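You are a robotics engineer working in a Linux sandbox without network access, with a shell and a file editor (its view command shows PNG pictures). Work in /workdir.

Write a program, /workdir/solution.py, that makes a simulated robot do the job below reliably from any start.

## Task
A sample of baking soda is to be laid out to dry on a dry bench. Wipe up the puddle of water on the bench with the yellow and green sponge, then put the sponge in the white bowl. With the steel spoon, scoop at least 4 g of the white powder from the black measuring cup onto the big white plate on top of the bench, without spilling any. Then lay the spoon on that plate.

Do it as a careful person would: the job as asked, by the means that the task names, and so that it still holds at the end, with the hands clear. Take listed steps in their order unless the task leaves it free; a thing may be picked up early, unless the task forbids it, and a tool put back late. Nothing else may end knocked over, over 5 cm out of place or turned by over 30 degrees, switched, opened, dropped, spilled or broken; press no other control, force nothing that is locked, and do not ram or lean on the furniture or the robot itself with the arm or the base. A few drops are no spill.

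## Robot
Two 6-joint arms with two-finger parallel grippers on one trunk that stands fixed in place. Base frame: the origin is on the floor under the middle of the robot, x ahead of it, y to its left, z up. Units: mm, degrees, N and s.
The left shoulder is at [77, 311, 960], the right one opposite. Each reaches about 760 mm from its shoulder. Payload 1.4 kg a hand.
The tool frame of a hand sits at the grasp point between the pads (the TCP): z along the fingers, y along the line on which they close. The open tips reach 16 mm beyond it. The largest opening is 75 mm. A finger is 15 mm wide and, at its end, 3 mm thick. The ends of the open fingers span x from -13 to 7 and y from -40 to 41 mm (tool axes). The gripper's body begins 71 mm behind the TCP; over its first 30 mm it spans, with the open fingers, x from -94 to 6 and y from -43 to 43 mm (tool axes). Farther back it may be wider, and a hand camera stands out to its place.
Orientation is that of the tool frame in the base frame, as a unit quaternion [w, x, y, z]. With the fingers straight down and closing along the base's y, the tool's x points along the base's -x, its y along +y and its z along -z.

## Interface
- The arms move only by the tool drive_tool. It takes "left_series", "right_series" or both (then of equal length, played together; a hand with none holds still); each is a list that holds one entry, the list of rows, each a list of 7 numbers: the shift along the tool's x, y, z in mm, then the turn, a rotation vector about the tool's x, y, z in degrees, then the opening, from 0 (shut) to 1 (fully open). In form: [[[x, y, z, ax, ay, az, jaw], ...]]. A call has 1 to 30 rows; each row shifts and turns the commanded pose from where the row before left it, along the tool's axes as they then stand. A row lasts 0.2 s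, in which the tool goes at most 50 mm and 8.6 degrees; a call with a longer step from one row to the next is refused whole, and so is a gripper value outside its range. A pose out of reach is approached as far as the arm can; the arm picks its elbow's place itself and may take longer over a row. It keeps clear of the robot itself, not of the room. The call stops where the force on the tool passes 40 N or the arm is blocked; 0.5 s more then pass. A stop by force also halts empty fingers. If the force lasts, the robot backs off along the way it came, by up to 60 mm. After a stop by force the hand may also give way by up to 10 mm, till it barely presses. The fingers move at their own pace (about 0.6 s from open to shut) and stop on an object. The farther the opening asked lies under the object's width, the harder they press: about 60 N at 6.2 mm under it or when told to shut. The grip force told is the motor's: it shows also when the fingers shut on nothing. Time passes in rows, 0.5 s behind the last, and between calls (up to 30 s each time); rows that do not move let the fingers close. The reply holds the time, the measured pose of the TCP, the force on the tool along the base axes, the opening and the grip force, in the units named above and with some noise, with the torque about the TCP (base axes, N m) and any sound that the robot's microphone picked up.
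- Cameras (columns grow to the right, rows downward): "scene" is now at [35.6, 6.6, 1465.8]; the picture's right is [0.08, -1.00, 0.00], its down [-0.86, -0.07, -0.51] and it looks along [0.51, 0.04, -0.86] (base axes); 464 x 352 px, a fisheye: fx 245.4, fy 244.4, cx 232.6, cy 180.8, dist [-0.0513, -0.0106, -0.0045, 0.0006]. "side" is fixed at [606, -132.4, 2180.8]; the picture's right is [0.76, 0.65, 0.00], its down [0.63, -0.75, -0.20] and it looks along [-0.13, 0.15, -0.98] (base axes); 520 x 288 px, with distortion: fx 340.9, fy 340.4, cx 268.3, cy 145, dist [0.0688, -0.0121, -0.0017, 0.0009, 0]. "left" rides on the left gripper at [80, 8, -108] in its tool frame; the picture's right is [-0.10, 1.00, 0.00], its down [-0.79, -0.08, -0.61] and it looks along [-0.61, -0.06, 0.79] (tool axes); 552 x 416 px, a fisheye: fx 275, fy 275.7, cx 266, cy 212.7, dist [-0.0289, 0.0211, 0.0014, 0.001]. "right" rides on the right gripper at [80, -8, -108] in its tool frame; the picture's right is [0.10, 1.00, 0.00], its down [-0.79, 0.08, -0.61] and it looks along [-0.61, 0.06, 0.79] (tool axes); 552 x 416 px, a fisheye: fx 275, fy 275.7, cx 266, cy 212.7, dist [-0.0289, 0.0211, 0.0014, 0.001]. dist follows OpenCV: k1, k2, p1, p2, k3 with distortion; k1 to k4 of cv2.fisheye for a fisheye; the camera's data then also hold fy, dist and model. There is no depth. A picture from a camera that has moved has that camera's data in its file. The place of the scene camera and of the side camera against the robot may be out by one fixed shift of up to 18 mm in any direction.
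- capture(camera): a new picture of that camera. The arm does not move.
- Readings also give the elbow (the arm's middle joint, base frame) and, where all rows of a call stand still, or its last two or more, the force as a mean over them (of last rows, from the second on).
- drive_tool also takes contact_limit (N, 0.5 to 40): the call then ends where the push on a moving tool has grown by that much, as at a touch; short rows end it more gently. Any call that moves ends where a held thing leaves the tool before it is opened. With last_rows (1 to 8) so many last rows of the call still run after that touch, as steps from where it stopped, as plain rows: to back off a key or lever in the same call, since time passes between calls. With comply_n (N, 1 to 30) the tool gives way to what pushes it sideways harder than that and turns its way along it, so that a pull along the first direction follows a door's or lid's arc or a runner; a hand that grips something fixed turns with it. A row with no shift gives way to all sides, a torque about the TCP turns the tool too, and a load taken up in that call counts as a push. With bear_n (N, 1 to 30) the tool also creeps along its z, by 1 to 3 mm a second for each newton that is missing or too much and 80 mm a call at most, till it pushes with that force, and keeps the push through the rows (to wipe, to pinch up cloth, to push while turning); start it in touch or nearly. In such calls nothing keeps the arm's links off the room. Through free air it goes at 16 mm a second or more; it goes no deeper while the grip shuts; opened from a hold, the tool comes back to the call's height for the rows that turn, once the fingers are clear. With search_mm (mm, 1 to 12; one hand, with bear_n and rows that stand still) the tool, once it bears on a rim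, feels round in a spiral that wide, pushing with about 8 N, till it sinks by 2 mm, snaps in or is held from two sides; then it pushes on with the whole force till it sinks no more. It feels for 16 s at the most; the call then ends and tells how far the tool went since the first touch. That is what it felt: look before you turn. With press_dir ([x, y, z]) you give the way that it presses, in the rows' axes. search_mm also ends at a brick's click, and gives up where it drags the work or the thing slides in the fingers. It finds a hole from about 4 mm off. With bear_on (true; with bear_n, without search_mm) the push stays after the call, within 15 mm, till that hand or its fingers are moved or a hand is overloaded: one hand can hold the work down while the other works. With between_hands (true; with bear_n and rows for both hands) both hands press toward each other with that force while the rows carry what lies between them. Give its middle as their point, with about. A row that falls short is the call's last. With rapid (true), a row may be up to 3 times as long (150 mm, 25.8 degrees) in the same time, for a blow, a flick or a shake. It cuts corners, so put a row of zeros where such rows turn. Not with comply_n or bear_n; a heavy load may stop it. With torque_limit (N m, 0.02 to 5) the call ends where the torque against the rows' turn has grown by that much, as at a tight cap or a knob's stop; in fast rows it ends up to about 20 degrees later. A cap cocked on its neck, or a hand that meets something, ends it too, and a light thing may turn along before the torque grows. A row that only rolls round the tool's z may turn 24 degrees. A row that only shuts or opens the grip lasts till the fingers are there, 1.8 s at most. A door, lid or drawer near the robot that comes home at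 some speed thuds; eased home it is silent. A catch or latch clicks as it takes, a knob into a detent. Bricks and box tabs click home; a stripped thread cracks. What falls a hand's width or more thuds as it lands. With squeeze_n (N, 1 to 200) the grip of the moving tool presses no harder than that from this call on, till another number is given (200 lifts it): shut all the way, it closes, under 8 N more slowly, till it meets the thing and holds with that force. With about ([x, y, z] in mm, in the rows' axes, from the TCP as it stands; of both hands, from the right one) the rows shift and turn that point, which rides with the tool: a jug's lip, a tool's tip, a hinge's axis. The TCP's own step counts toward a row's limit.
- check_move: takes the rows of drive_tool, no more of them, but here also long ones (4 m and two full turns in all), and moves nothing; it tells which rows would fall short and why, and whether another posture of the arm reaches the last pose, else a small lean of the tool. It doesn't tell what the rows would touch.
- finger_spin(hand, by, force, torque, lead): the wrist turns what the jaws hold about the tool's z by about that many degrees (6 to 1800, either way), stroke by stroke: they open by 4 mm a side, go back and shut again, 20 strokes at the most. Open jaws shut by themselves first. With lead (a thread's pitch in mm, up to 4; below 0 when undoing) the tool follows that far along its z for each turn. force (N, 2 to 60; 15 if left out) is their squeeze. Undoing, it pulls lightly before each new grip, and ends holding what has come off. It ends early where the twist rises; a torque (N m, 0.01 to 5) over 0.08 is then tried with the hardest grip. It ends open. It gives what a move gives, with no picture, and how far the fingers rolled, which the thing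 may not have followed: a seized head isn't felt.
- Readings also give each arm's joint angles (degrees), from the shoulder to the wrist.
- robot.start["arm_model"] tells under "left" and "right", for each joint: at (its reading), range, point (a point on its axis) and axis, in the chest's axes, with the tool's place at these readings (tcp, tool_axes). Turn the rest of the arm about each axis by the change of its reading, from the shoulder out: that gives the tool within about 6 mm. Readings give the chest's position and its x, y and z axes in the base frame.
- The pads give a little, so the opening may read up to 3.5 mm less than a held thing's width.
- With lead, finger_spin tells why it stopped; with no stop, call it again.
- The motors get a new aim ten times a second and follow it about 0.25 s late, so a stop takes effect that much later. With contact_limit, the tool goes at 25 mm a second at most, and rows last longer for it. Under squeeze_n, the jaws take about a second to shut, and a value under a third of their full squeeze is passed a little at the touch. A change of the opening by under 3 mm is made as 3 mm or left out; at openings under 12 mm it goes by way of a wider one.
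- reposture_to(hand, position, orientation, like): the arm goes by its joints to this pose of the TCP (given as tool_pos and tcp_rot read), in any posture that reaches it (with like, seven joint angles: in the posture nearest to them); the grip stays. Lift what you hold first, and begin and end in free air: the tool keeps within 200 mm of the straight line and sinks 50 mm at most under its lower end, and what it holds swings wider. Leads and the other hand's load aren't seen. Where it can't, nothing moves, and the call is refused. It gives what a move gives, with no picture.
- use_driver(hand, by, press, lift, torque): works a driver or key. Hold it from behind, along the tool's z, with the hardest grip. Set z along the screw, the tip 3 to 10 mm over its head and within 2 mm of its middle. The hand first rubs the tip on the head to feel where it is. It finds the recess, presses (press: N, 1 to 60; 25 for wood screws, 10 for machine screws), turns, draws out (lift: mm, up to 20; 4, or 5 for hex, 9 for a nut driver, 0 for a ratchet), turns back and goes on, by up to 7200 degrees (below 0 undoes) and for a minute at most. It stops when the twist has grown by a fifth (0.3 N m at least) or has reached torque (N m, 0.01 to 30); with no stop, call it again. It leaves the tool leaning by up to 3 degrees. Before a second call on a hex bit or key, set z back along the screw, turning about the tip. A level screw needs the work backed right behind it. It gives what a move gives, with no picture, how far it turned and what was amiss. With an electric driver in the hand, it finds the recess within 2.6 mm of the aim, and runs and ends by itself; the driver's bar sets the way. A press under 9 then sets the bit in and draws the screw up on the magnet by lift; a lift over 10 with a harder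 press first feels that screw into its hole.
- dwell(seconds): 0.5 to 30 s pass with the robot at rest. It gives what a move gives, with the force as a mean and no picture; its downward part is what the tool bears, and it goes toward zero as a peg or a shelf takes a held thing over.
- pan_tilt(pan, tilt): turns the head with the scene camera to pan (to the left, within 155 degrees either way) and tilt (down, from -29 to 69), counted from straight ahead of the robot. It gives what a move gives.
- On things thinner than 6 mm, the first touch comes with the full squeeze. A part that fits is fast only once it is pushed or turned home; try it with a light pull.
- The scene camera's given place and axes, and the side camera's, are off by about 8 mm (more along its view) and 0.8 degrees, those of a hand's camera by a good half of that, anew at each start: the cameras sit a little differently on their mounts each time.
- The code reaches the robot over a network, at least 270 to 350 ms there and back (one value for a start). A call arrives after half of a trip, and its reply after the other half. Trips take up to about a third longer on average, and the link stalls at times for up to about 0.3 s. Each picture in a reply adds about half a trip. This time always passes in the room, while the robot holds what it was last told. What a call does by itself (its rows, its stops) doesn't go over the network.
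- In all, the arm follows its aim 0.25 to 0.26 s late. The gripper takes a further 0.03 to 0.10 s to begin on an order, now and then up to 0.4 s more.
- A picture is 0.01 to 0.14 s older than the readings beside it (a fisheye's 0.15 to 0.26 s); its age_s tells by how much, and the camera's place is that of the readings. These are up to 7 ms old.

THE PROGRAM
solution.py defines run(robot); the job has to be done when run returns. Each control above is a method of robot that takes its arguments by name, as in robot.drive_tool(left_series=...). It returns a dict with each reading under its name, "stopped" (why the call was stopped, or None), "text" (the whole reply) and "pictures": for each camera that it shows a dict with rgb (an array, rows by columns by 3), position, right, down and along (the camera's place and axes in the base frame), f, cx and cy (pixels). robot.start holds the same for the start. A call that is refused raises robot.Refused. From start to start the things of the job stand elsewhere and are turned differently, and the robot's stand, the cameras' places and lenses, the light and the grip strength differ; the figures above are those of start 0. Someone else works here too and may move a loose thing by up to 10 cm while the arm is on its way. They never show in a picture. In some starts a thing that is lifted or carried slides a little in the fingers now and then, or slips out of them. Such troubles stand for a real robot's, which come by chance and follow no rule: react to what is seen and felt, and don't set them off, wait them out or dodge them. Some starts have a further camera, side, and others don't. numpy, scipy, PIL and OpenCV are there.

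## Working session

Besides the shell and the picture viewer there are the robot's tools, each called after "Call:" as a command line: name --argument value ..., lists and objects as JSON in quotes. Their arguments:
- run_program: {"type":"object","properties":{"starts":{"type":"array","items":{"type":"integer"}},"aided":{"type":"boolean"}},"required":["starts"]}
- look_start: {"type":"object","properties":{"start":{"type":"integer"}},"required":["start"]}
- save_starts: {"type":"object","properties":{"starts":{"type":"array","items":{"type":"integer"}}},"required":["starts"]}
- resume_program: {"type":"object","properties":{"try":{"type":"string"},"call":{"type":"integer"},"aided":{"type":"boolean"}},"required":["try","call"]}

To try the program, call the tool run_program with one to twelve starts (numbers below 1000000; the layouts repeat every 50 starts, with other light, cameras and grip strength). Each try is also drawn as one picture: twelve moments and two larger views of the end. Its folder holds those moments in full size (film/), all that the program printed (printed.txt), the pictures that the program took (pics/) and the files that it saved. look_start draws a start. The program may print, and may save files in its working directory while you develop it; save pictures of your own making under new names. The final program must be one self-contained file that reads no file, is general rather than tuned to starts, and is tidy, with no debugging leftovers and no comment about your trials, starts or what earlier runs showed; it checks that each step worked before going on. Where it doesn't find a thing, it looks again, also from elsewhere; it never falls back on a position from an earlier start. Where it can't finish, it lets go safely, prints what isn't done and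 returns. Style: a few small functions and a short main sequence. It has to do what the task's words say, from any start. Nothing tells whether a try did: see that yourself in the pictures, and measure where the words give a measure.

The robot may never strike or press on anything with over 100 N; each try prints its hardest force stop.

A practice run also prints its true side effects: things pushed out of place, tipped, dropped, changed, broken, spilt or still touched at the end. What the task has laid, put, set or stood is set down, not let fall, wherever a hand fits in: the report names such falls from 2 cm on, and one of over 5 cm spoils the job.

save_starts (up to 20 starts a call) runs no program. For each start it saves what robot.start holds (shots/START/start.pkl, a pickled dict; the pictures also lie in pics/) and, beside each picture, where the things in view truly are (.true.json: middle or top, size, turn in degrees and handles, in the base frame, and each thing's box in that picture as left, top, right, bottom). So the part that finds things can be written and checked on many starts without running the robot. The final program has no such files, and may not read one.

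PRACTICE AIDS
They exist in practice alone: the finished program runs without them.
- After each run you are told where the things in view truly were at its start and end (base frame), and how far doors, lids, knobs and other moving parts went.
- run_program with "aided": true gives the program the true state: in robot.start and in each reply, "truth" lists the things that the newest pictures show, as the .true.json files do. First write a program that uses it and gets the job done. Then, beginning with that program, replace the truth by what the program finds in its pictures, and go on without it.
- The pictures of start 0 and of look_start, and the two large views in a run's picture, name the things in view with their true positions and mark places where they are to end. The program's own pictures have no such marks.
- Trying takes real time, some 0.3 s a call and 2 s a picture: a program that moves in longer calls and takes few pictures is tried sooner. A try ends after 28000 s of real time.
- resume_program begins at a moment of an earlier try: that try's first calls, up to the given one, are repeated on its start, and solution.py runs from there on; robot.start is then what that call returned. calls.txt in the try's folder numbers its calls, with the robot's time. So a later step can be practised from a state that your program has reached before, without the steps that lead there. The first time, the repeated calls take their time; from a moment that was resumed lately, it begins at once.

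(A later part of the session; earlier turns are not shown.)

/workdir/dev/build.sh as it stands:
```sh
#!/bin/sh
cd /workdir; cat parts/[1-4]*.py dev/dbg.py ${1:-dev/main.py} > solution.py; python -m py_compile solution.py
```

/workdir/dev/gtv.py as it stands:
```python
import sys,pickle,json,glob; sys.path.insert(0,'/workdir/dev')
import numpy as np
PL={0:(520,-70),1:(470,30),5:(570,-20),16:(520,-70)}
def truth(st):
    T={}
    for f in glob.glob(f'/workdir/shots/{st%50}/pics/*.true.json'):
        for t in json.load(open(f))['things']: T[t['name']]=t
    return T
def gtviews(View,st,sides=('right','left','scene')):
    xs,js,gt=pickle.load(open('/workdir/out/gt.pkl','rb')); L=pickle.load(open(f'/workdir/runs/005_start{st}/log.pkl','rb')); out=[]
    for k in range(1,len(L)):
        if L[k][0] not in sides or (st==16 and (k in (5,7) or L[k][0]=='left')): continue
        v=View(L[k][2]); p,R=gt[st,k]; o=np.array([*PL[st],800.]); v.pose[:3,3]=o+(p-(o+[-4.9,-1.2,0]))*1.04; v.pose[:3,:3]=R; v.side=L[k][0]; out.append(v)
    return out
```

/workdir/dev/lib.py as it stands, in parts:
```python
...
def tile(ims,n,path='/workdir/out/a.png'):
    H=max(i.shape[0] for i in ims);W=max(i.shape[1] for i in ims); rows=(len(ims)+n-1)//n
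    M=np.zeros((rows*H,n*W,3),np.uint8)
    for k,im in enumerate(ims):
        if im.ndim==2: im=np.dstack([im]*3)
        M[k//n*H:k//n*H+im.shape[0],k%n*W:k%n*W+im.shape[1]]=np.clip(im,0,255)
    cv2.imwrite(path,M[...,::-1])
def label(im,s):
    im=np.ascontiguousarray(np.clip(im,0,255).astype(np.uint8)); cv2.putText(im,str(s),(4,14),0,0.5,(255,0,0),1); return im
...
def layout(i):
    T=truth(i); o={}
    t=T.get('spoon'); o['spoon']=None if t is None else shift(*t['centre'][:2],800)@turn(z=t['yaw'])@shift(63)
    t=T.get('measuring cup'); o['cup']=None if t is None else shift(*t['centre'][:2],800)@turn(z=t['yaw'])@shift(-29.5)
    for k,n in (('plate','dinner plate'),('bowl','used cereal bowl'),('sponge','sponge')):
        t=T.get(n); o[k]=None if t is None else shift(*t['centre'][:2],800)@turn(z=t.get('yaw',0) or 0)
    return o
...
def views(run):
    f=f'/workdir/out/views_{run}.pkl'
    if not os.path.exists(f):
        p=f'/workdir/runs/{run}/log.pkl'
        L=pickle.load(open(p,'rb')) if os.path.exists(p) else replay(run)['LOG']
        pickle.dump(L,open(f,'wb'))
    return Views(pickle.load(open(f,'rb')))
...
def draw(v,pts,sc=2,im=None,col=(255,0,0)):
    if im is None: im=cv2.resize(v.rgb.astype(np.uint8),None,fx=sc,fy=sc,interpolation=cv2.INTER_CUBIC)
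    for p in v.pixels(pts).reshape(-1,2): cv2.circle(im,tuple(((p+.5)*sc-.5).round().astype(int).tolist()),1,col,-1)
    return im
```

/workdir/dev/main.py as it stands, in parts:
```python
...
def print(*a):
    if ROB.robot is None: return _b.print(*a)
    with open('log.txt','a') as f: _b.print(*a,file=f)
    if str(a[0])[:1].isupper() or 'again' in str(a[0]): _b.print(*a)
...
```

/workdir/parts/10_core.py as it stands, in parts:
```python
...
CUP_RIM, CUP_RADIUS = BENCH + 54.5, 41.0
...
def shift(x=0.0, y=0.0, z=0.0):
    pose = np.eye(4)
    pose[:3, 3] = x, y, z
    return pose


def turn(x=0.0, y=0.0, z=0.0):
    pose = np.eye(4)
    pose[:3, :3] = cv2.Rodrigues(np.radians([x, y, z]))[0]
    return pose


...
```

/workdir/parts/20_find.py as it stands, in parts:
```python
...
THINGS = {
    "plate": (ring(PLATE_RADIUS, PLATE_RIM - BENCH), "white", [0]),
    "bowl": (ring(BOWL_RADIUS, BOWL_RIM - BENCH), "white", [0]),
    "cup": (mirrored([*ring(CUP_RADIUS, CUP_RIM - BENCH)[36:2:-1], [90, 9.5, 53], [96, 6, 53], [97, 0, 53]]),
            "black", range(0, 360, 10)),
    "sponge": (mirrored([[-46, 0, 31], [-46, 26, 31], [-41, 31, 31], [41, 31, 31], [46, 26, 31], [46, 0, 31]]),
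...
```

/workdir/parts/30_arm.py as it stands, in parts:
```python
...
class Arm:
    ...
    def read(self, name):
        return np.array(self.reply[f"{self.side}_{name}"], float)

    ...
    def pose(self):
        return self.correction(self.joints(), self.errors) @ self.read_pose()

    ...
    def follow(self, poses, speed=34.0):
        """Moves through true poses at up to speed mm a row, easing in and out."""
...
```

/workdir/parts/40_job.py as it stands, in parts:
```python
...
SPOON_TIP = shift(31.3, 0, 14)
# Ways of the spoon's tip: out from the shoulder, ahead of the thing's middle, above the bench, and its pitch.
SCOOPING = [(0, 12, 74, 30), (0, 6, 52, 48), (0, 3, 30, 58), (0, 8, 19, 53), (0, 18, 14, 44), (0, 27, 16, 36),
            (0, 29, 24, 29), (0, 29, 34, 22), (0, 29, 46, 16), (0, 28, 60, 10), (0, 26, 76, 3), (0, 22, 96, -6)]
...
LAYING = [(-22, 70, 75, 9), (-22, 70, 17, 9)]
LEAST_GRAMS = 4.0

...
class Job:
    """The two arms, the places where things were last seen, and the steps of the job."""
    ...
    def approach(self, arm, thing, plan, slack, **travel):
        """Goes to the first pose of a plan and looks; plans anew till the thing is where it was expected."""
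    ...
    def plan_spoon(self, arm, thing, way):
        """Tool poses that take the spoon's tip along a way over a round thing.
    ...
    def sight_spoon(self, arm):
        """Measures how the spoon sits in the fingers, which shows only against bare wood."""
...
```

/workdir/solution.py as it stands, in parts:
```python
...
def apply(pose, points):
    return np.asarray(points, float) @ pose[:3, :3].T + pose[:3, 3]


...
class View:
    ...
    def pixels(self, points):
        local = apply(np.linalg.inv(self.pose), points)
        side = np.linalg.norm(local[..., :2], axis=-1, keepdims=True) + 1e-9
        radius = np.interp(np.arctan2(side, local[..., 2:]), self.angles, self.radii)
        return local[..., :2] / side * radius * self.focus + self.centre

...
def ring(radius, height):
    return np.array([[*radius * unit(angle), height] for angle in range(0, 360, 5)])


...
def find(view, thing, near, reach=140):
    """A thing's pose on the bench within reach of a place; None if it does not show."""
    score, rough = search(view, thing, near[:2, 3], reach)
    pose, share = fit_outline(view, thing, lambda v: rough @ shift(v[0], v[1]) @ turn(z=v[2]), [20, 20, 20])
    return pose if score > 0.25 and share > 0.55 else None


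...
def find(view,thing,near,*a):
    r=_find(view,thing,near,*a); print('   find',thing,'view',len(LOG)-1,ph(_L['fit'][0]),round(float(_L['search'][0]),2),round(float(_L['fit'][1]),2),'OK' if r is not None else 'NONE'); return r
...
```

View /workdir/runs/015_start50/film.png

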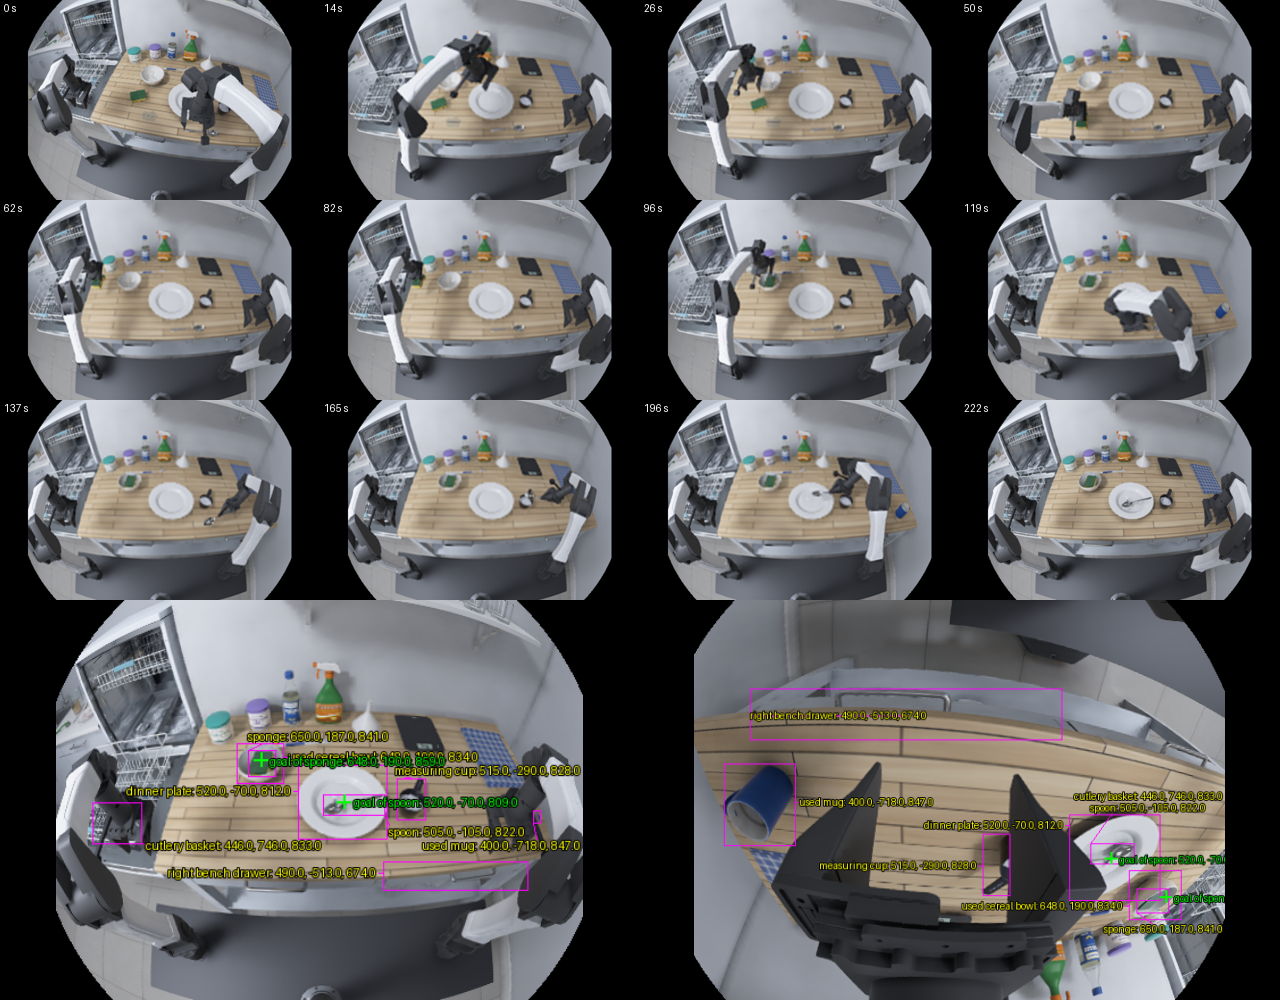

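```bash
cd /workdir && cat > dev/vs.py <<'E'
exec(open('/workdir/dev/lib.py').read())
# vs.py run ncols scale k,k,k [x0,y0,x1,y1]
V=views(sys.argv[1]); sc=float(sys.argv[3]); x0,y0,x1,y1=eval(sys.argv[5]) if len(sys.argv)>5 else (0,0,552,416)
tile([label(cv2.resize(V.L[k]['rgb'][y0:y1,x0:x1],None,fx=sc,fy=sc,interpolation=cv2.INTER_CUBIC if sc>1 else cv2.INTER_AREA),k) for k in eval('['+sys.argv[4]+']')],int(sys.argv[2]))
E
python dev/vs.py 015_start50 3 0.9 8,17,22,23,24,25,26,27,30
```

```text
(no output)
```

View /workdir/out/a.png

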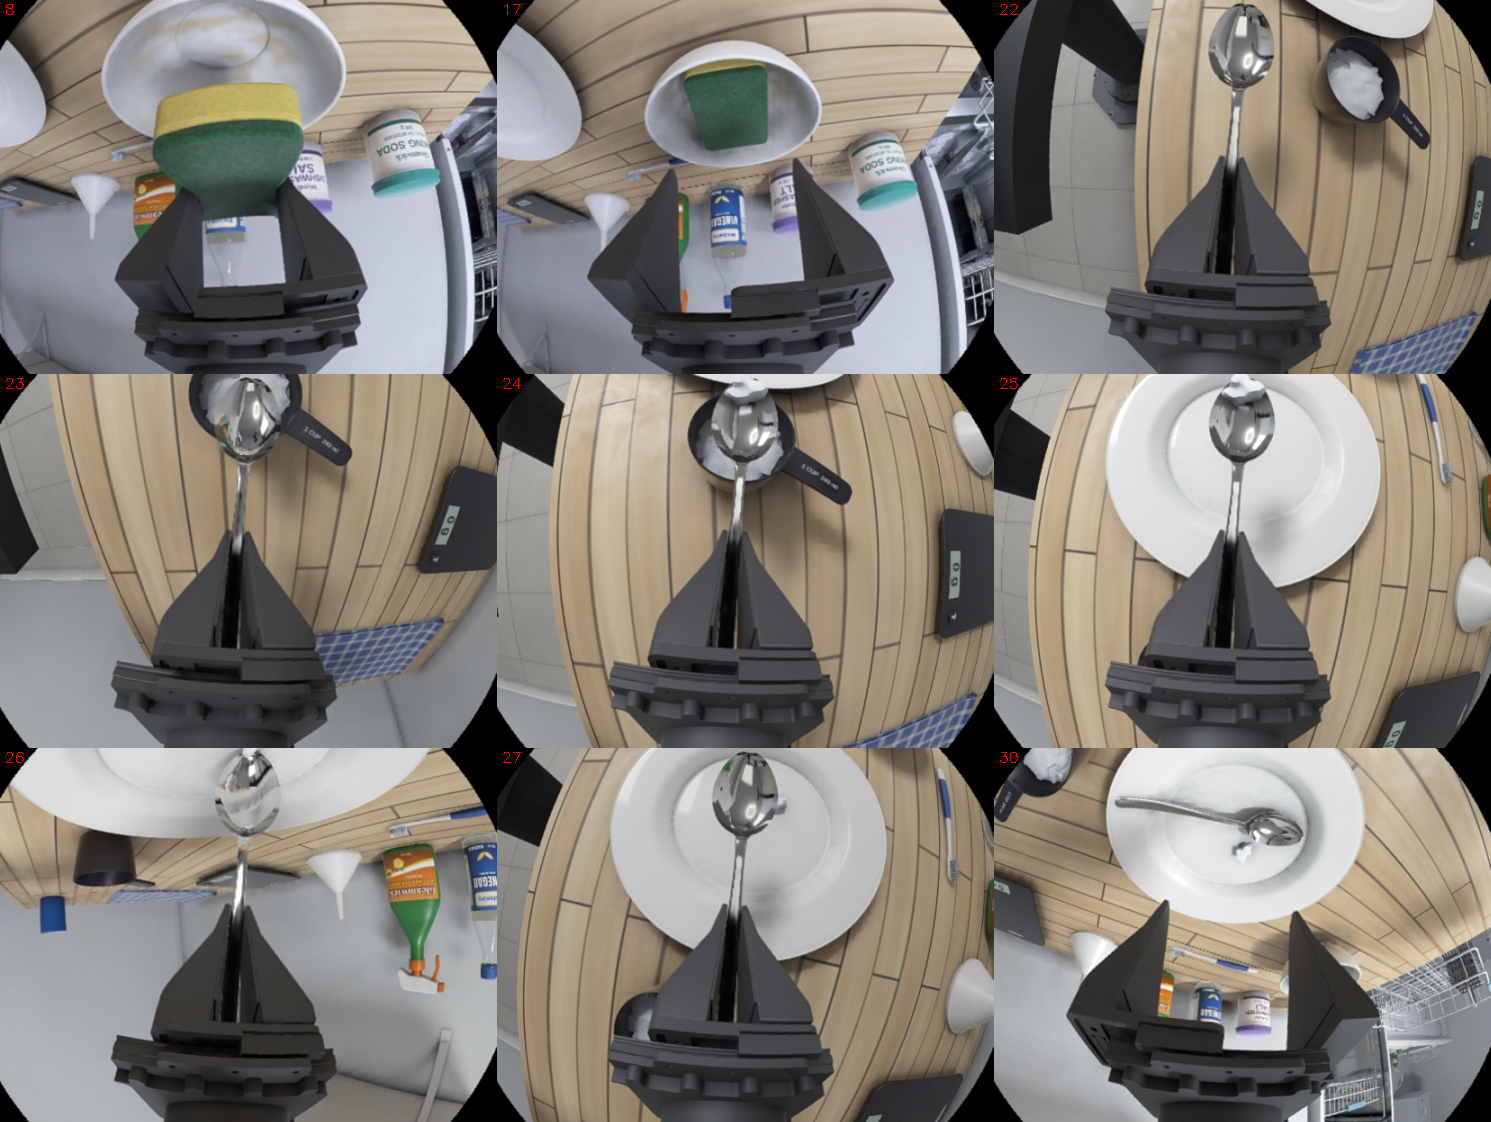

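```bash
cd /workdir && cat > dev/t6.py <<'E'
exec(open('/workdir/dev/lib.py').read())
ims=[]
for run,lay,ks in (('015_start50',0,(19,22)),('012_start1',1,(1,25))):
    V=views(run); o=layout(lay)
    for k in ks:
        v=V[k]; P=find(v,'cup',o['cup']); 
        im=draw(v,apply(P,ring(40,54.5)),5)
        for z,c in ((35,(0,255,0)),(25,(0,0,255)),(15,(255,255,0))): im=draw(v,apply(P,ring(33+z/9,z)),5,im,c)
        m=(v.pixels(apply(P,[0,0,45]))*5).astype(int); x0=np.clip(m[0]-230,0,552*5-460);y0=np.clip(m[1]-230,0,416*5-460)
        ims.append(im[y0:y0+460,x0:x0+460])
V=views('015_start50')
for k,c in ((24,(275,60)),(30,(290,100))):
    ims.append(cv2.resize(V.L[k]['rgb'][c[1]-57:c[1]+58,c[0]-57:c[0]+58],None,fx=4,fy=4,interpolation=cv2.INTER_CUBIC))
tile(ims,3)
E
python dev/t6.py; grep -n "SCOOP" -A3 runs/011_start1/solution.py | head -20; grep -n "SCOOP" -A3 runs/012_start1/solution.py | head -12; grep -n "SCOOP" -A3 runs/010_start1/solution.py | head -8
```

```text
541:SCOOP=[(3,75,58),(3,30,58),(8,19,53),(18,14,44),(27,16,36),(29,24,29),(29,34,22),(29,45,16),(28,57,10),(27,68,4),(26,78,0)]
542-@recorded
543-def run(robot):
544-    global VERB
--
562:        if all(R.solve(tool(cup,h,*s)) is not None for s in SCOOP): break
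563-    print('heading',h)
564-    go(R,tool(cup,h,0,110,0)); v=R.look(); c=find(v,'cup',cup,40); print('cup',ph(c))
565:    R.follow([tool(cup,h,*SCOOP[0])]); R.follow([tool(cup,h,*s) for s in SCOOP[1:]],speed=8); R.look(); print('scooped at call',robot.n)
566-    for p in (-10,-20):
567-        R.follow([tool(cup,h,26,85+p*-2,p)],speed=10); R.look()
568-    R.follow([tool(cup,h,26,100,-5),tool(pl,h,20,100,-5)],speed=12); R.look()
530:SCOOP=[(3,75,58),(3,30,58),(8,19,53),(18,14,44),(27,16,36),(29,24,29),(29,34,22),(29,45,16),(28,57,10),(27,68,4),(26,78,0)]
531-@recorded
532-def run(robot):
533-    global VERB
--
551:        if all(R.solve(tool(cup,h,*s)) is not None for s in SCOOP): break
552-    print('heading',h)
553-    go(R,tool(cup,h,0,110,0)); v=R.look(); c=find(v,'cup',cup,40); print('cup',ph(c))
```

View /workdir/out/a.png

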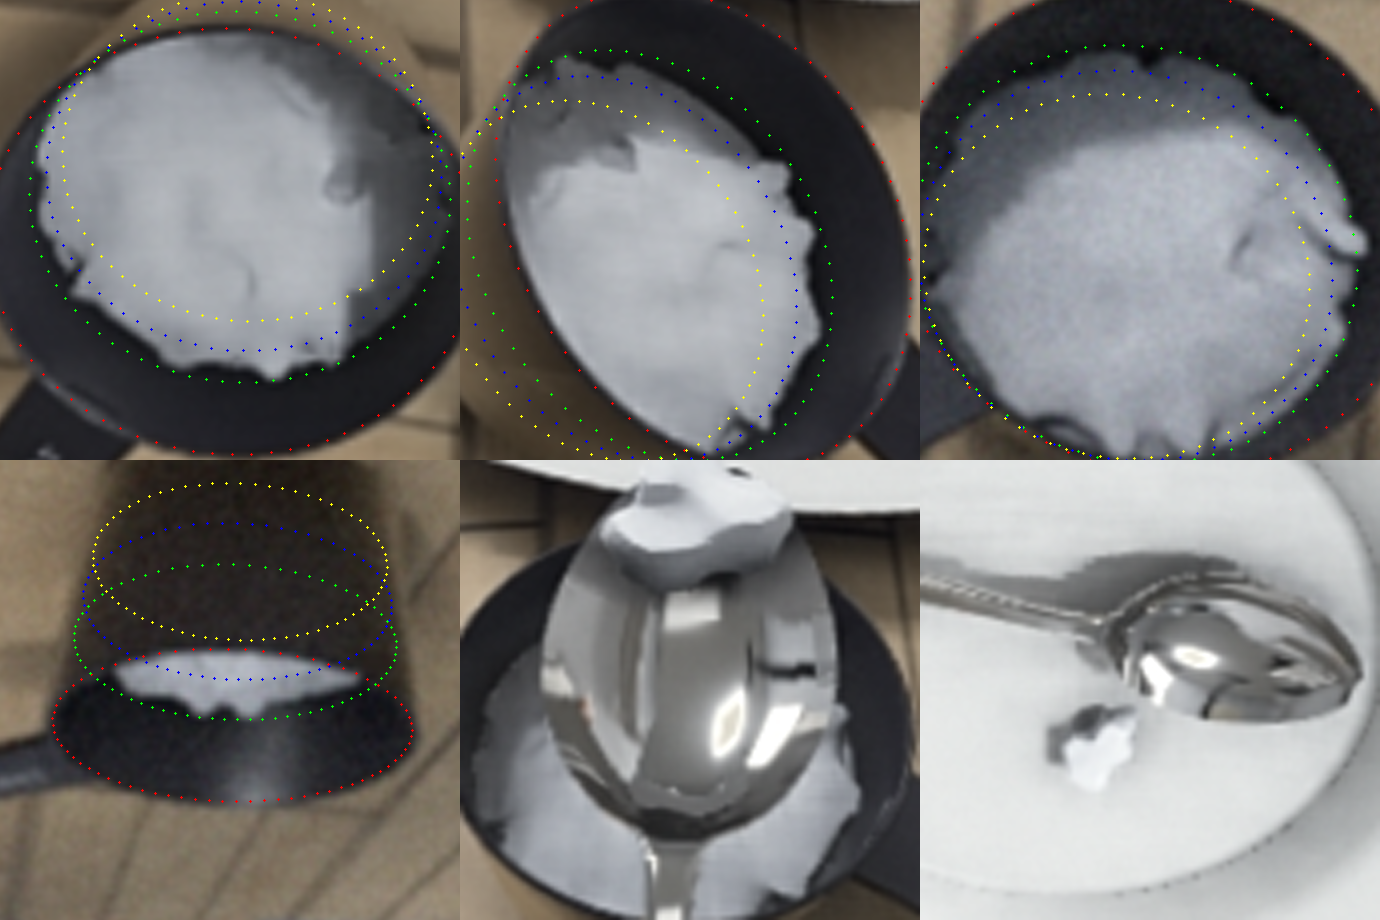

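```bash
cd /workdir && cp solution.py out/sol_015.py && echo 'def run(robot): print("held")' > solution.py; grep -n "" runs/015_start50/calls.txt | sed -n 66,76p
```

```text
66:66 138.9 s capture
67:67 143.9 s drive_tool
68:68 144.3 s capture
69:69 148.0 s drive_tool
70:70 154.9 s drive_tool
71:71 161.7 s drive_tool
72:72 165.2 s drive_tool
73:73 165.5 s capture
74:74 172.1 s drive_tool
75:75 172.5 s capture
76:76 181.1 s drive_tool
```

Call:
resume_program --try "015_start50" --call 73

```text
start 50: the program ran to its end; ended at 166 s after 0 calls; force stops 0; side effects: soda spoon is still touched; picture: runs/016_start50/film.png
truly, at the start (base frame, mm): sponge middle [492.0, 246.0, 816.0]; used cereal bowl middle [648.0, 190.0, 834.0], turned -105.0 degrees; spoon middle [330.0, -150.0, 809.0], turned -90.0 degrees; measuring cup middle [515.0, -290.0, 828.0], turned -31.0 degrees; dinner plate middle [520.0, -70.0, 812.0], turned -90.0 degrees; cutlery basket middle [446.0, 746.0, 833.0], turned 0.0 degrees; left bench drawer middle [490.0, 132.0, 674.0], slid to 0.0 (shut 0.0, open 420.0)
truly, at the end (base frame, mm): sponge middle [650.0, 187.0, 841.0]; used cereal bowl middle [648.0, 190.0, 834.0], turned -105.0 degrees; spoon middle [481.0, -349.0, 884.0], turned 83.0 degrees; measuring cup middle [515.0, -290.0, 828.0], turned -31.0 degrees; dinner plate middle [520.0, -70.0, 812.0], turned -90.0 degrees; right bench drawer middle [490.0, -513.0, 674.0], slid to 0.0 (shut 0.0, open 420.0); kitchen scale tare button middle [764.0, -455.0, 819.0], slid to -0.0 (shut 0.0, open 2.0); used mug middle [400.0, -718.0, 847.0], turned -90.0 degrees; kitchen scale middle [850.0, -400.0, 809.0], turned -90.0 degrees; cutlery basket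 middle [446.0, 746.0, 833.0], turned 0.0 degrees
truly, parts that move: left bench drawer slides from 0 (shut) to 420 (open) mm: 0 at the start, 0 to 0 on the way, 0 at the end; right bench drawer slides from 0 (shut) to 420 (open) mm: 0 at the start, 0 to 0 on the way, 0 at the end; spray bottle trigger turns from 0 (shut) to 20 (open) degrees: -0 at the start, -0 to -0 on the way, -0 at the end; detergent flap turns from 0 (shut) to 160 (open) degrees: -0 at the start, -0 to -0 on the way, -0 at the end; kitchen scale tare button slides from 0 (shut) to 2 (open) mm: -0 at the start, -0 to -0 on the way, -0 at the end
held
```

```bash
cd /workdir && cat runs/012_start1/printed.txt | cut -c1-160 | head -20; cat runs/011_start1/printed.txt | cut -c1-160 | head; sed -n '/^@recorded/,$p' runs/012_start1/solution.py
```

```text
 miss [-0.7  0.3 -0.4] [ 0.2 -0.2 -0.2] 
cup [ 438.9 -198.7]
 miss [ 0.6 -0.8  0.5] [-0.2 -0.1  0.4] 
spoon [282.7 -79.  800.   94. ]
 miss [-0.8  0.8  0.2] [ 0.1 -0.   0.2] 
spoon [282.6 -79.1 800.   94.3]
touch t 22.2 pos [ 287.6 -158.8  818.8] lag [0. 0. 0.] [-0.  0. -0.] F [0.8 0.1 0.3] gap 36.1 0.0 stopped in row 9 (right hand): the force on the tool changed b
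back t 23.6 pos [ 287.1 -158.4  820.8] lag [-3.1 -0.  -2.6] [0.6 0.1 0.3] F [ 0.8 -1.2 -1.1] gap 36.1 0.0 None
grip t 25.5 pos [ 287.4 -158.4  820.7] lag [-2.8 -0.  -2.6] [0.6 0.1 0.2] F [ 1.2 -0.3  0. ] gap 8.1 50.1 None
heading 90
 miss [-0.3 -0.9 -1.4] [ 0.1 -0.8 -0.2] 
cup [ 437.3 -199.7  800.    -9.1]
scooped at call 22
L miss [ 0.8 -1.   2. ] [ 0.4 -0.3 -0.2] 
live from 39
plate [455.2  30.2 800.   -0. ]
Traceback (most recent call last):
sponge [451.  261.2 800.   69.9]
 miss [-0.1 -0.  -1.1] [-0.1  0.4  0.2] 
puddle [356. 242.] 3.5504675643938435
lean 0 h 249.86562381811993 rho -5.670951749493897
 miss [ 0.4 -0.  -0.1] [-0.   0.1 -0.1] 
sponge [453.5 257.6 800.   69.8]
down t 20.7 pos [454.1 257.4 824.6] lag [3.2 0.1 5.5] [ 0.7  0.3 -0.1] F [ 0.4 -0.1  1. ] gap 75.0 0.0 None
grip t 26.0 pos [450.1 258.3 824.4] lag [2.4 0.2 3.6] [ 0.6 -0.1 -0.5] F [-0.2 -0.1  2.5] gap 52.2 5.3 None
@recorded
def run(robot):
    global VERB
    L,R=Arm(robot,'left'),Arm(robot,'right')
    VERB=False
    R.look(); L.follow([hand(250,440,1000,180)])
    t=tru(robot,'spoon'); sp=shift(*t['centre'][:2],800)@turn(z=t['yaw'])@shift(63)
    t=tru(robot,'measuring'); cup=np.array(t['centre'][:2])-29.5*unit(t['yaw']); pl=np.array(tru(robot,'plate')['centre'][:2])
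    go(R,hand(*(cup-[40,90]),930,90,20)); v=R.look(); cup=find(v,'cup',cup,60)[:2,3]; print('cup',cup)
    go(R,shift(z=100)@sp@GRASP); v=R.look(); sp=find(v,'spoon',sp[:2,3],40); print('spoon',ph(sp))
    R.grip(36)
    go(R,shift(z=40)@sp@GRASP); v=R.look(); sp=find(v,'spoon',sp[:2,3],40); print('spoon',ph(sp))
    R.straight(shift(z=14)@sp@GRASP)
    R.straight(shift(z=-12)@sp@GRASP,speed=3,contact_limit=6); show(R,'touch')
    R.straight(shift(z=1.5)@R.pose()); show(R,'back')
    R.grip(0); show(R,'grip'); R.look()
    held=np.linalg.inv(R.pose())@sp
    R.straight(shift(z=80)@R.pose()); R.look()
    def tool(c,h,x,z,pitch): return shift(*c,800)@turn(z=h)@shift(x,0,z)@turn(y=pitch)@np.linalg.inv(TIP)@np.linalg.inv(held)
    for h in (90,100,110,80,120,70):
        if all(R.solve(tool(cup,h,*s)) is not None for s in SCOOP): break
    print('heading',h)
    go(R,tool(cup,h,0,110,0)); v=R.look(); c=find(v,'cup',cup,40); print('cup',ph(c))
    R.follow([tool(cup,h,*SCOOP[0])]); R.follow([tool(cup,h,*s) for s in SCOOP[1:]],speed=8); R.look(); print('scooped at call',robot.n)
    for p in (-10,-20):
        R.follow([tool(cup,h,26,85+p*-2,p)],speed=10); R.look()
    R.follow([tool(cup,h,26,100,-5),tool(pl,h,20,100,-5)],speed=12); R.look()
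    lp=np.array([330,150]); go(L,hand(*lp,900,heading_of(lp-pl),-45),'L'); L.look()
    for p,z in ((5,60),(15,40),(25,30)):
        R.follow([tool(pl,h,20,z,p)],speed=12); R.look(); L.look()
    print('live from',robot.n)
    rho=heading_of(pl-[60,-300]); v=R.look(); p2=find(v,'plate',pl,40); print('plate',ph(p2))
    if p2 is not None: pl=p2[:2,3]
    def dump(z,pitch,lean): return shift(*pl,800)@turn(z=rho)@shift(20,10,z)@turn(y=-lean)@turn(z=90)@turn(y=pitch)@np.linalg.inv(TIP)@np.linalg.inv(held)
    for p,z,l in ((25,30,10),(40,24,12),(50,22,15),(60,22,15),(70,22,18),(80,22,18),(90,22,18)):
        R.follow([dump(z,p,l)],speed=10); R.look(); L.look()
    R.follow([dump(60,60,15),dump(100,20,15)],speed=15); R.look(); L.look()
    go(L,hand(250,440,1000,180))
    lay=lambda z,p: shift(*pl,800)@turn(z=rho)@shift(-25,45,z)@turn(z=85)@turn(y=p)@np.linalg.inv(held)
    R.follow([lay(40,6)],speed=15); R.look()
    for z in (16,12,9,6,3):
        R.straight(lay(z,6),speed=4); show(R,f'lay {z}'); R.look()
    R.grip(30); R.look(); R.straight(shift(z=60)@R.pose()); R.look()
    R.grip(75); go(R,hand(*(pl-60*unit(rho)),920,rho+180,-15)); R.look()
    go(R,hand(250,-420,1000,180))
```

Call:
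resume_program --try "012_start1" --call 22

```text
start 1: the program ran to its end; ended at 48 s after 0 calls; force stops 0; side effects: spilled 9 ml or g; spilled 9 ml, and the words allow no drop; soda spoon is still touched; sponge was laid on the spill, not wiped over it; something was spilt; picture: runs/017_start1/film.png
truly, at the start (base frame, mm): sponge middle [437.0, 258.0, 816.0]; used cereal bowl middle [620.0, 230.0, 834.0], turned -90.0 degrees; spoon middle [297.0, -143.0, 809.0], turned 94.0 degrees; measuring cup middle [429.0, -215.0, 828.0], turned -141.0 degrees; dinner plate middle [470.0, 30.0, 812.0], turned -90.0 degrees; left bench drawer middle [440.0, 232.0, 674.0], slid to 0.0 (shut 0.0, open 420.0); toothbrush middle [735.0, 150.0, 808.0], turned -85.0 degrees
truly, at the end (base frame, mm): sponge middle [437.0, 258.0, 816.0]; used cereal bowl middle [620.0, 230.0, 834.0], turned -90.0 degrees; spoon middle [449.0, -267.0, 873.0], turned 89.0 degrees; measuring cup middle [429.0, -215.0, 828.0], turned -141.0 degrees; dinner plate middle [470.0, 30.0, 812.0], turned -90.0 degrees; right bench drawer middle [440.0, -413.0, 674.0], slid to 0.0 (shut 0.0, open 420.0); kitchen scale tare button middle [714.0, -355.0, 819.0], slid to -0.0 (shut 0.0, open 2.0); used mug middle [350.0, -618.0, 847.0], turned -90.0 degrees; kitchen scale middle [800.0, -300.0, 809.0], turned -90.0 degrees; tea towel middle [700.0, -638.0, 803.0], its own corners [[533.0, -524.0, 801.0], [535.0, -529.0, 803.0], [542.0, -528.0, 804.0], [546.0, -528.0, 806.0]], 26% lying open; left bench drawer middle [440.0, 232.0, 674.0], slid to 0.0 (shut 0.0, open 420.0); funnel middle [850.0, -90.0, 862.0], turned 0.0 degrees
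truly, parts that move: left bench drawer slides from 0 (shut) to 420 (open) mm: 0 at the start, 0 to 0 on the way, 0 at the end; right bench drawer slides from 0 (shut) to 420 (open) mm: 0 at the start, 0 to 0 on the way, 0 at the end; kitchen scale tare button slides from 0 (shut) to 2 (open) mm: -0 at the start, -0 to -0 on the way, -0 at the end
held
```

Call:
resume_program --try "012_start1" --call 3

```text
start 1: the program ran to its end; ended at 8 s after 0 calls; force stops 0; side effects: sponge was laid on the spill, not wiped over it; picture: runs/018_start1/film.png
truly, at the start (base frame, mm): sponge middle [437.0, 258.0, 816.0]; used cereal bowl middle [620.0, 230.0, 834.0], turned -90.0 degrees; spoon middle [297.0, -143.0, 809.0], turned 94.0 degrees; measuring cup middle [429.0, -215.0, 828.0], turned -141.0 degrees; dinner plate middle [470.0, 30.0, 812.0], turned -90.0 degrees; left bench drawer middle [440.0, 232.0, 674.0], slid to 0.0 (shut 0.0, open 420.0); toothbrush middle [735.0, 150.0, 808.0], turned -85.0 degrees
truly, at the end (base frame, mm): sponge middle [437.0, 258.0, 816.0]; used cereal bowl middle [620.0, 230.0, 834.0], turned -90.0 degrees; spoon middle [297.0, -143.0, 809.0], turned 94.0 degrees; measuring cup middle [429.0, -215.0, 828.0], turned -141.0 degrees; dinner plate middle [470.0, 30.0, 812.0], turned -90.0 degrees; right bench drawer middle [440.0, -413.0, 674.0], slid to 0.0 (shut 0.0, open 420.0); kitchen scale tare button middle [714.0, -355.0, 819.0], slid to -0.0 (shut 0.0, open 2.0); used mug middle [350.0, -618.0, 847.0], turned -90.0 degrees; kitchen scale middle [800.0, -300.0, 809.0], turned -90.0 degrees; left bench drawer middle [440.0, 232.0, 674.0], slid to 0.0 (shut 0.0, open 420.0)
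truly, parts that move: left bench drawer slides from 0 (shut) to 420 (open) mm: 0 at the start, 0 to 0 on the way, 0 at the end; right bench drawer slides from 0 (shut) to 420 (open) mm: 0 at the start, 0 to 0 on the way, 0 at the end; kitchen scale tare button slides from 0 (shut) to 2 (open) mm: -0 at the start, -0 to -0 on the way, -0 at the end
held
```

```bash
cd /workdir && cat > dev/x1.py <<'E'
exec(open('/workdir/dev/main.py').read())
class Done(Exception): pass
def spoon_powder(self,arm):
    self.sight_spoon(arm)
    path = self.approach(arm, "cup", lambda: self.plan_spoon(arm, "cup", SCOOPING), 5, height=CUP_RIM + 12)
    arm.follow(path[:1], 8)
    cup=self.places['cup']
    for k in (2,3,4,5,7,11):
        arm.follow(path[last+1 if k>2 else 1:k+1],8); last=k
        r=self.robot.capture(camera='right'); T={t['name']:t for t in r['truth']}; s=T['spoon']
        tip=arm.pose()@arm.held@SPOON_TIP; mid=apply(arm.pose()@arm.held,[-63,0,9])
        print('K',k,SCOOPING[k],'tip',tip[:3,3]-cup[:3,3],'pitch',round(-np.degrees(np.arcsin(tip[2,0])),1),'mid',mid,'true',s['centre'],s.get('tilt'),s.get('foot_top_z'),'F',arm.read('force'),T['measuring cup']['centre'])
    raise Done
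Job.spoon_powder=spoon_powder
_run=run
def run(robot):
    try: _run(robot)
    except Done: pass
E
dev/build.sh dev/x1.py; echo '["015_start50",68]' > resume.json
```

```text
(no output)
```

Call:
resume_program --try "015_start50" --call 68 --aided true

```text
start 50: the program ran to its end; ended at 185 s after 13 calls; force stops 0; side effects: soda spoon is still touched; picture: runs/019_start50/film.png
truly, at the start (base frame, mm): sponge middle [492.0, 246.0, 816.0]; used cereal bowl middle [648.0, 190.0, 834.0], turned -105.0 degrees; spoon middle [330.0, -150.0, 809.0], turned -90.0 degrees; measuring cup middle [515.0, -290.0, 828.0], turned -31.0 degrees; dinner plate middle [520.0, -70.0, 812.0], turned -90.0 degrees; cutlery basket middle [446.0, 746.0, 833.0], turned 0.0 degrees; left bench drawer middle [490.0, 132.0, 674.0], slid to 0.0 (shut 0.0, open 420.0)
truly, at the end (base frame, mm): sponge middle [650.0, 187.0, 841.0]; used cereal bowl middle [648.0, 190.0, 834.0], turned -105.0 degrees; spoon middle [481.0, -347.0, 883.0], turned 83.0 degrees; measuring cup middle [515.0, -290.0, 828.0], turned -31.0 degrees; dinner plate middle [520.0, -70.0, 812.0], turned -90.0 degrees; right bench drawer middle [490.0, -513.0, 674.0], slid to 0.0 (shut 0.0, open 420.0); kitchen scale tare button middle [764.0, -455.0, 819.0], slid to -0.0 (shut 0.0, open 2.0); used mug middle [400.0, -718.0, 847.0], turned -90.0 degrees; kitchen scale middle [850.0, -400.0, 809.0], turned -90.0 degrees; cutlery basket middle [446.0, 746.0, 833.0], turned 0.0 degrees
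truly, parts that move: left bench drawer slides from 0 (shut) to 420 (open) mm: 0 at the start, 0 to 0 on the way, 0 at the end; right bench drawer slides from 0 (shut) to 420 (open) mm: 0 at the start, 0 to 0 on the way, 0 at the end; spray bottle trigger turns from 0 (shut) to 20 (open) degrees: -0 at the start, -0 to -0 on the way, -0 at the end; detergent flap turns from 0 (shut) to 160 (open) degrees: -0 at the start, -0 to -0 on the way, -0 at the end; kitchen scale tare button slides from 0 (shut) to 2 (open) mm: -0 at the start, -0 to -0 on the way, -0 at the end
K 2 (0, 3, 30, 58) tip [ 0.4  5.6 32.7] pitch 57.4 mid [ 489.3 -327.9  909.5] true [485.0, -323.0, 910.0] 57 [826.0, 995.0] F [-4.7 -1.5 -2.1] [515.0, -290.0, 828.0]
K 3 (0, 8, 19, 53) tip [ 1.2  7.8 20. ] pitch 53.2 mid [ 489.4 -331.1  892.5] true [484.0, -325.0, 893.0] 53 [812.0, 975.0] F [6.8 1.6 0.9] [515.0, -290.0, 828.0]
K 4 (0, 18, 14, 44) tip [ 3.1 17.8 16.9] pitch 43.9 mid [ 489.2 -331.9  878.6] true [484.0, -326.0, 880.0] 43 [809.0, 952.0] F [ 5.6 -0.1  1.4] [515.0, -290.0, 828.0]
K 5 (0, 27, 16, 36) tip [ 4.1 25.7 16. ] pitch 35.8 mid [ 489.7 -332.   867.1] true [484.0, -327.0, 870.0] 35 [808.0, 932.0] F [-5.7  0.8  0.9] [515.0, -290.0, 828.0]
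K 7 (0, 29, 34, 22) tip [ 3.4 26.  32.2] pitch 22.7 mid [ 487.9 -341.1  864. ] true [482.0, -336.0, 867.0] 22 [822.0, 911.0] F [-9.1  5.  -1.6] [515.0, -290.0, 828.0]
K 11 (0, 22, 96, -6) tip [ 1.9 21.3 93.9] pitch -5.2 mid [ 486.6 -350.4  880.4] true [481.0, -347.0, 883.0] 6 [865.0, 901.0] F [ 1.8 -0.7  0.4] [515.0, -290.0, 828.0]
```

```bash
cd /workdir && cat > dev/t7.py <<'E'
exec(open('/workdir/dev/lib.py').read())
o=THINGS['spoon'][0]; under=o-[0,0,2]
xs=np.linspace(-30,30,25); keel=np.c_[xs,0*xs,13-13*np.sqrt(1-(xs/31.5)**2)**1.3]
S=np.vstack([under[under[:,0]>-100],keel])
def check(way):
    W=np.array(way,float); fine=np.vstack([np.linspace(a,b,4,endpoint=False) for a,b in zip(W,W[1:])]+[W[-1]])
    out=[]
    for w in fine:
        p=apply(shift(w[1],0,w[2])@turn(y=w[3])@np.linalg.inv(SPOON_TIP),S); r=np.linalg.norm(p[:,:2],axis=1)
        wall=np.c_[np.linspace(33.5,40,60),np.linspace(2,54.5,60)]
        d=np.linalg.norm(np.c_[r,p[:,2]][:,None]-wall,axis=-1).min(1)-1
        out.append((d[p[:,0]<0].min(),d[p[:,0]>=0].min() if (p[:,0]>=0).any() else 99,p[:,2].min()-3))
    out=np.array(out+out[-1:]*3).reshape(-1,4,3).min(1)
    for w,c in zip(way,out): print(w,'near/far/floor',c)
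check([(0,12,74,30),(0,8,52,48),(0,3,30,59),(0,5,13,57),(0,15,9,49),(0,26,9,42),(0,29,18,34),(0,30,32,25),(0,29,46,17),(0,28,60,10),(0,26,76,2),(0,24,96,-6)])
print(); check(SCOOPING)
E
python dev/t7.py
```

```text
(0, 12, 74, 30) near/far/floor [21.  28.  52.7]
(0, 8, 52, 48) near/far/floor [11.8 27.3 31.4]
(0, 3, 30, 59) near/far/floor [ 7.3 26.8 13.2]
(0, 5, 13, 57) near/far/floor [ 6.8 19.5  5.6]
(0, 15, 9, 49) near/far/floor [ 9.3 11.2  4.2]
(0, 26, 9, 42) near/far/floor [7.1 6.9 4. ]
(0, 29, 18, 34) near/far/floor [ 6.7  6.3 12. ]
(0, 30, 32, 25) near/far/floor [ 8.   6.8 24.4]
(0, 29, 46, 17) near/far/floor [ 9.9  9.2 36.3]
(0, 28, 60, 10) near/far/floor [12.2 11.8 47.8]
(0, 26, 76, 2) near/far/floor [17.3 22.5 60.1]
(0, 24, 96, -6) near/far/floor [28.1 38.4 70.7]

(0, 12, 74, 30) near/far/floor [19.9 29.5 52.7]
(0, 6, 52, 48) near/far/floor [10.9 29.7 31.4]
(0, 3, 30, 58) near/far/floor [ 7.9 25.3 17.6]
(0, 8, 19, 53) near/far/floor [ 7.5 18.9 10.6]
(0, 18, 14, 44) near/far/floor [ 7.7 10.4  9.2]
(0, 27, 16, 36) near/far/floor [ 5.6  7.2 10.3]
(0, 29, 24, 29) near/far/floor [ 5.4  6.9 17.2]
(0, 29, 34, 22) near/far/floor [ 5.7  7.9 25.7]
(0, 29, 46, 16) near/far/floor [ 8.9  9.2 36. ]
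(0, 28, 60, 10) near/far/floor [12.2 11.8 47.8]
(0, 26, 76, 3) near/far/floor [18.1 22.6 60.6]
(0, 22, 96, -6) near/far/floor [27.4 39.5 70.7]
```

```bash
cd /workdir && python - <<'E'
p='parts/40_job.py'; s=open(p).read()
a=s.index("SCOOPING = "); b=s.index("LEAST_GRAMS")
s=s[:a]+'''SCOOPING = [(0, 12, 74, 30), (0, 8, 52, 48), (0, 3, 30, 59), (0, 5, 13, 57), (0, 15, 9, 49), (0, 26, 9, 42),
            (0, 29, 18, 34), (0, 30, 32, 25), (0, 29, 46, 17), (0, 28, 60, 10), (0, 26, 76, 2), (0, 24, 96, -6)]
TIPPING = [(-15, 10, 96, -6), (0, 0, 62, 10), (18, 0, 38, 27), (30, 0, 26, 44), (30, 0, 23, 58), (30, 0, 22, 71),
           (30, 0, 22, 83)]
LAYING = [(-35, 68, 75, 9), (-35, 68, 17, 9)]
'''+s[b:]
open(p,'w').write(s)
E
(timeout 560 python dev/sim.py "range(0,25)" > out/s1.txt 2>&1 & timeout 560 python dev/sim.py "range(25,50)" > out/s2.txt 2>&1; wait); cat out/s1.txt out/s2.txt | grep -v " ok " | cut -c1-220; dev/build.sh; echo '["015_start50",66]' > resume.json
```

```text
(no output)
```

Call:
resume_program --try "015_start50" --call 66

```text
start 50: the program ran to its end; ended at 232 s after 26 calls; force stops 0; side effects: none; picture: runs/020_start50/film.png
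truly, at the start (base frame, mm): sponge middle [492.0, 246.0, 816.0]; used cereal bowl middle [648.0, 190.0, 834.0], turned -105.0 degrees; spoon middle [330.0, -150.0, 809.0], turned -90.0 degrees; measuring cup middle [515.0, -290.0, 828.0], turned -31.0 degrees; dinner plate middle [520.0, -70.0, 812.0], turned -90.0 degrees; cutlery basket middle [446.0, 746.0, 833.0], turned 0.0 degrees; left bench drawer middle [490.0, 132.0, 674.0], slid to 0.0 (shut 0.0, open 420.0)
truly, at the end (base frame, mm): sponge middle [650.0, 187.0, 841.0]; used cereal bowl middle [648.0, 190.0, 834.0], turned -105.0 degrees; spoon middle [497.0, -111.0, 823.0], turned 106.0 degrees; measuring cup middle [514.0, -290.0, 828.0], turned -31.0 degrees; dinner plate middle [520.0, -70.0, 812.0], turned -90.0 degrees; used mug middle [400.0, -718.0, 847.0], turned -90.0 degrees; right bench drawer middle [490.0, -513.0, 674.0], slid to 0.0 (shut 0.0, open 420.0); cutlery basket middle [446.0, 746.0, 833.0], turned 0.0 degrees
truly, parts that move: left bench drawer slides from 0 (shut) to 420 (open) mm: 0 at the start, 0 to 0 on the way, 0 at the end; right bench drawer slides from 0 (shut) to 420 (open) mm: 0 at the start, 0 to 0 on the way, 0 at the end; spray bottle trigger turns from 0 (shut) to 20 (open) degrees: -0 at the start, -0 to -0 on the way, -0 at the end; detergent flap turns from 0 (shut) to 160 (open) degrees: -0 at the start, -0 to -0 on the way, -0 at the end; kitchen scale tare button slides from 0 (shut) to 2 (open) mm: -0 at the start, -0 to -0 on the way, -0 at the end
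```

```bash
cd /workdir && tail -n 16 runs/020_*/log.txt | cut -c1-150; python dev/vs.py 020_start50 3 1.3 24,25,27,28,29,30 100,0,450,200
```

```text
held [-1.1  0.4  0.2 -0.1 -0.1  0.3]
[67] 154s spoon_powder/approach r [ 481. -362.  932.] miss [-1.  0. -0.] F [-10.   1.  -3.] gap 8.3 
   find cup view 23 [ 496.7 -279.   800.   -31. ] 0.64 0.84 OK
[69] 158s spoon_powder r [ 481. -360.  934.] miss [ 0. -0.  1.] F [-5.  0. -1.] gap 8.4 
[72] 176s spoon_powder r [ 486. -367.  890.] miss [ 0. -2. -0.] F [-4.  4. -1.] gap 8.4 
[74] 182s spoon_powder/approach r [ 520. -178.  889.] miss [ 1.  0. -1.] F [ 2.  0. -1.] gap 8.5 
   find plate view 25 [525.7 -73.4 800.    0. ] 0.76 0.98 OK
[78] 199s spoon_powder r [539. -74. 929.] miss [-1.  1. -2.] F [ 6.  5. -0.] gap 8.4 
  look 26 right no seams
[81] 208s spoon_powder r [ 530. -181.  893.] miss [ 2. -2.  3.] F [ 3.  0. -1.] gap 8.4 
[83] 211s lay_spoon/approach r [ 505. -127.  897.] miss [ 0.  0. -1.] F [13.  0.  0.] gap 8.4 
   find plate view 28 [525.6 -74.3 800.   -0. ] 0.81 0.62 OK
[85] 214s lay_spoon r [ 506. -128.  844.] miss [1. 0. 4.] F [-5.  0.  1.] gap 8.4 
[88] 219s lay_spoon/let_go r [ 506. -129.  907.] miss [ 1. -1.  1.] F [-1. -0. -2.] gap 26.5 
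[90] 226s lay_spoon/look_at r [499. -86. 962.] miss [1. 2. 4.] F [-3.  0. -1.] gap 74.5 
[92] 231s park r [ 249. -429. 1001.] miss [-1. -3.  1.] F [ 6. -3.  2.] gap 74.5 
```

View /workdir/out/a.png

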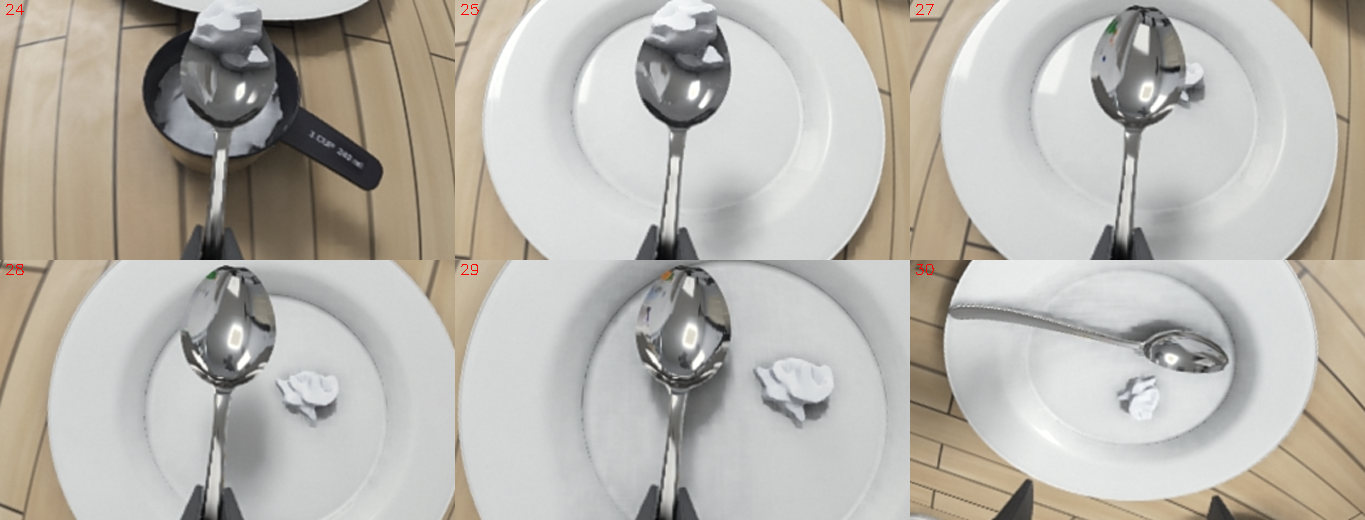

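```bash
cd /workdir && rm resume.json; echo 'def run(robot): print("held")' > solution.py; cat runs/020_start50/calls.txt | sed -n '1,3p;72,76p'
```

```text
1 0.2 s capture
2 0.8 s capture
3 2.8 s drive_tool
72 175.6 s drive_tool
73 176.0 s capture
74 182.4 s drive_tool
75 182.8 s capture
76 191.4 s drive_tool
```

Call:
resume_program --try "020_start50" --call 73

```text
start 50: the program ran to its end; ended at 176 s after 0 calls; force stops 0; side effects: soda spoon is still touched; picture: runs/021_start50/film.png
truly, at the start (base frame, mm): sponge middle [492.0, 246.0, 816.0]; used cereal bowl middle [648.0, 190.0, 834.0], turned -105.0 degrees; spoon middle [330.0, -150.0, 809.0], turned -90.0 degrees; measuring cup middle [515.0, -290.0, 828.0], turned -31.0 degrees; dinner plate middle [520.0, -70.0, 812.0], turned -90.0 degrees; cutlery basket middle [446.0, 746.0, 833.0], turned 0.0 degrees; left bench drawer middle [490.0, 132.0, 674.0], slid to 0.0 (shut 0.0, open 420.0)
truly, at the end (base frame, mm): sponge middle [650.0, 187.0, 841.0]; used cereal bowl middle [648.0, 190.0, 834.0], turned -105.0 degrees; spoon middle [482.0, -347.0, 882.0], turned 83.0 degrees; measuring cup middle [515.0, -290.0, 828.0], turned -31.0 degrees; dinner plate middle [520.0, -70.0, 812.0], turned -90.0 degrees; right bench drawer middle [490.0, -513.0, 674.0], slid to 0.0 (shut 0.0, open 420.0); kitchen scale tare button middle [764.0, -455.0, 819.0], slid to -0.0 (shut 0.0, open 2.0); used mug middle [400.0, -718.0, 847.0], turned -90.0 degrees; kitchen scale middle [850.0, -400.0, 809.0], turned -90.0 degrees; cutlery basket middle [446.0, 746.0, 833.0], turned 0.0 degrees
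truly, parts that move: left bench drawer slides from 0 (shut) to 420 (open) mm: 0 at the start, 0 to 0 on the way, 0 at the end; right bench drawer slides from 0 (shut) to 420 (open) mm: 0 at the start, 0 to 0 on the way, 0 at the end; kitchen scale tare button slides from 0 (shut) to 2 (open) mm: -0 at the start, -0 to -0 on the way, -0 at the end
held
```

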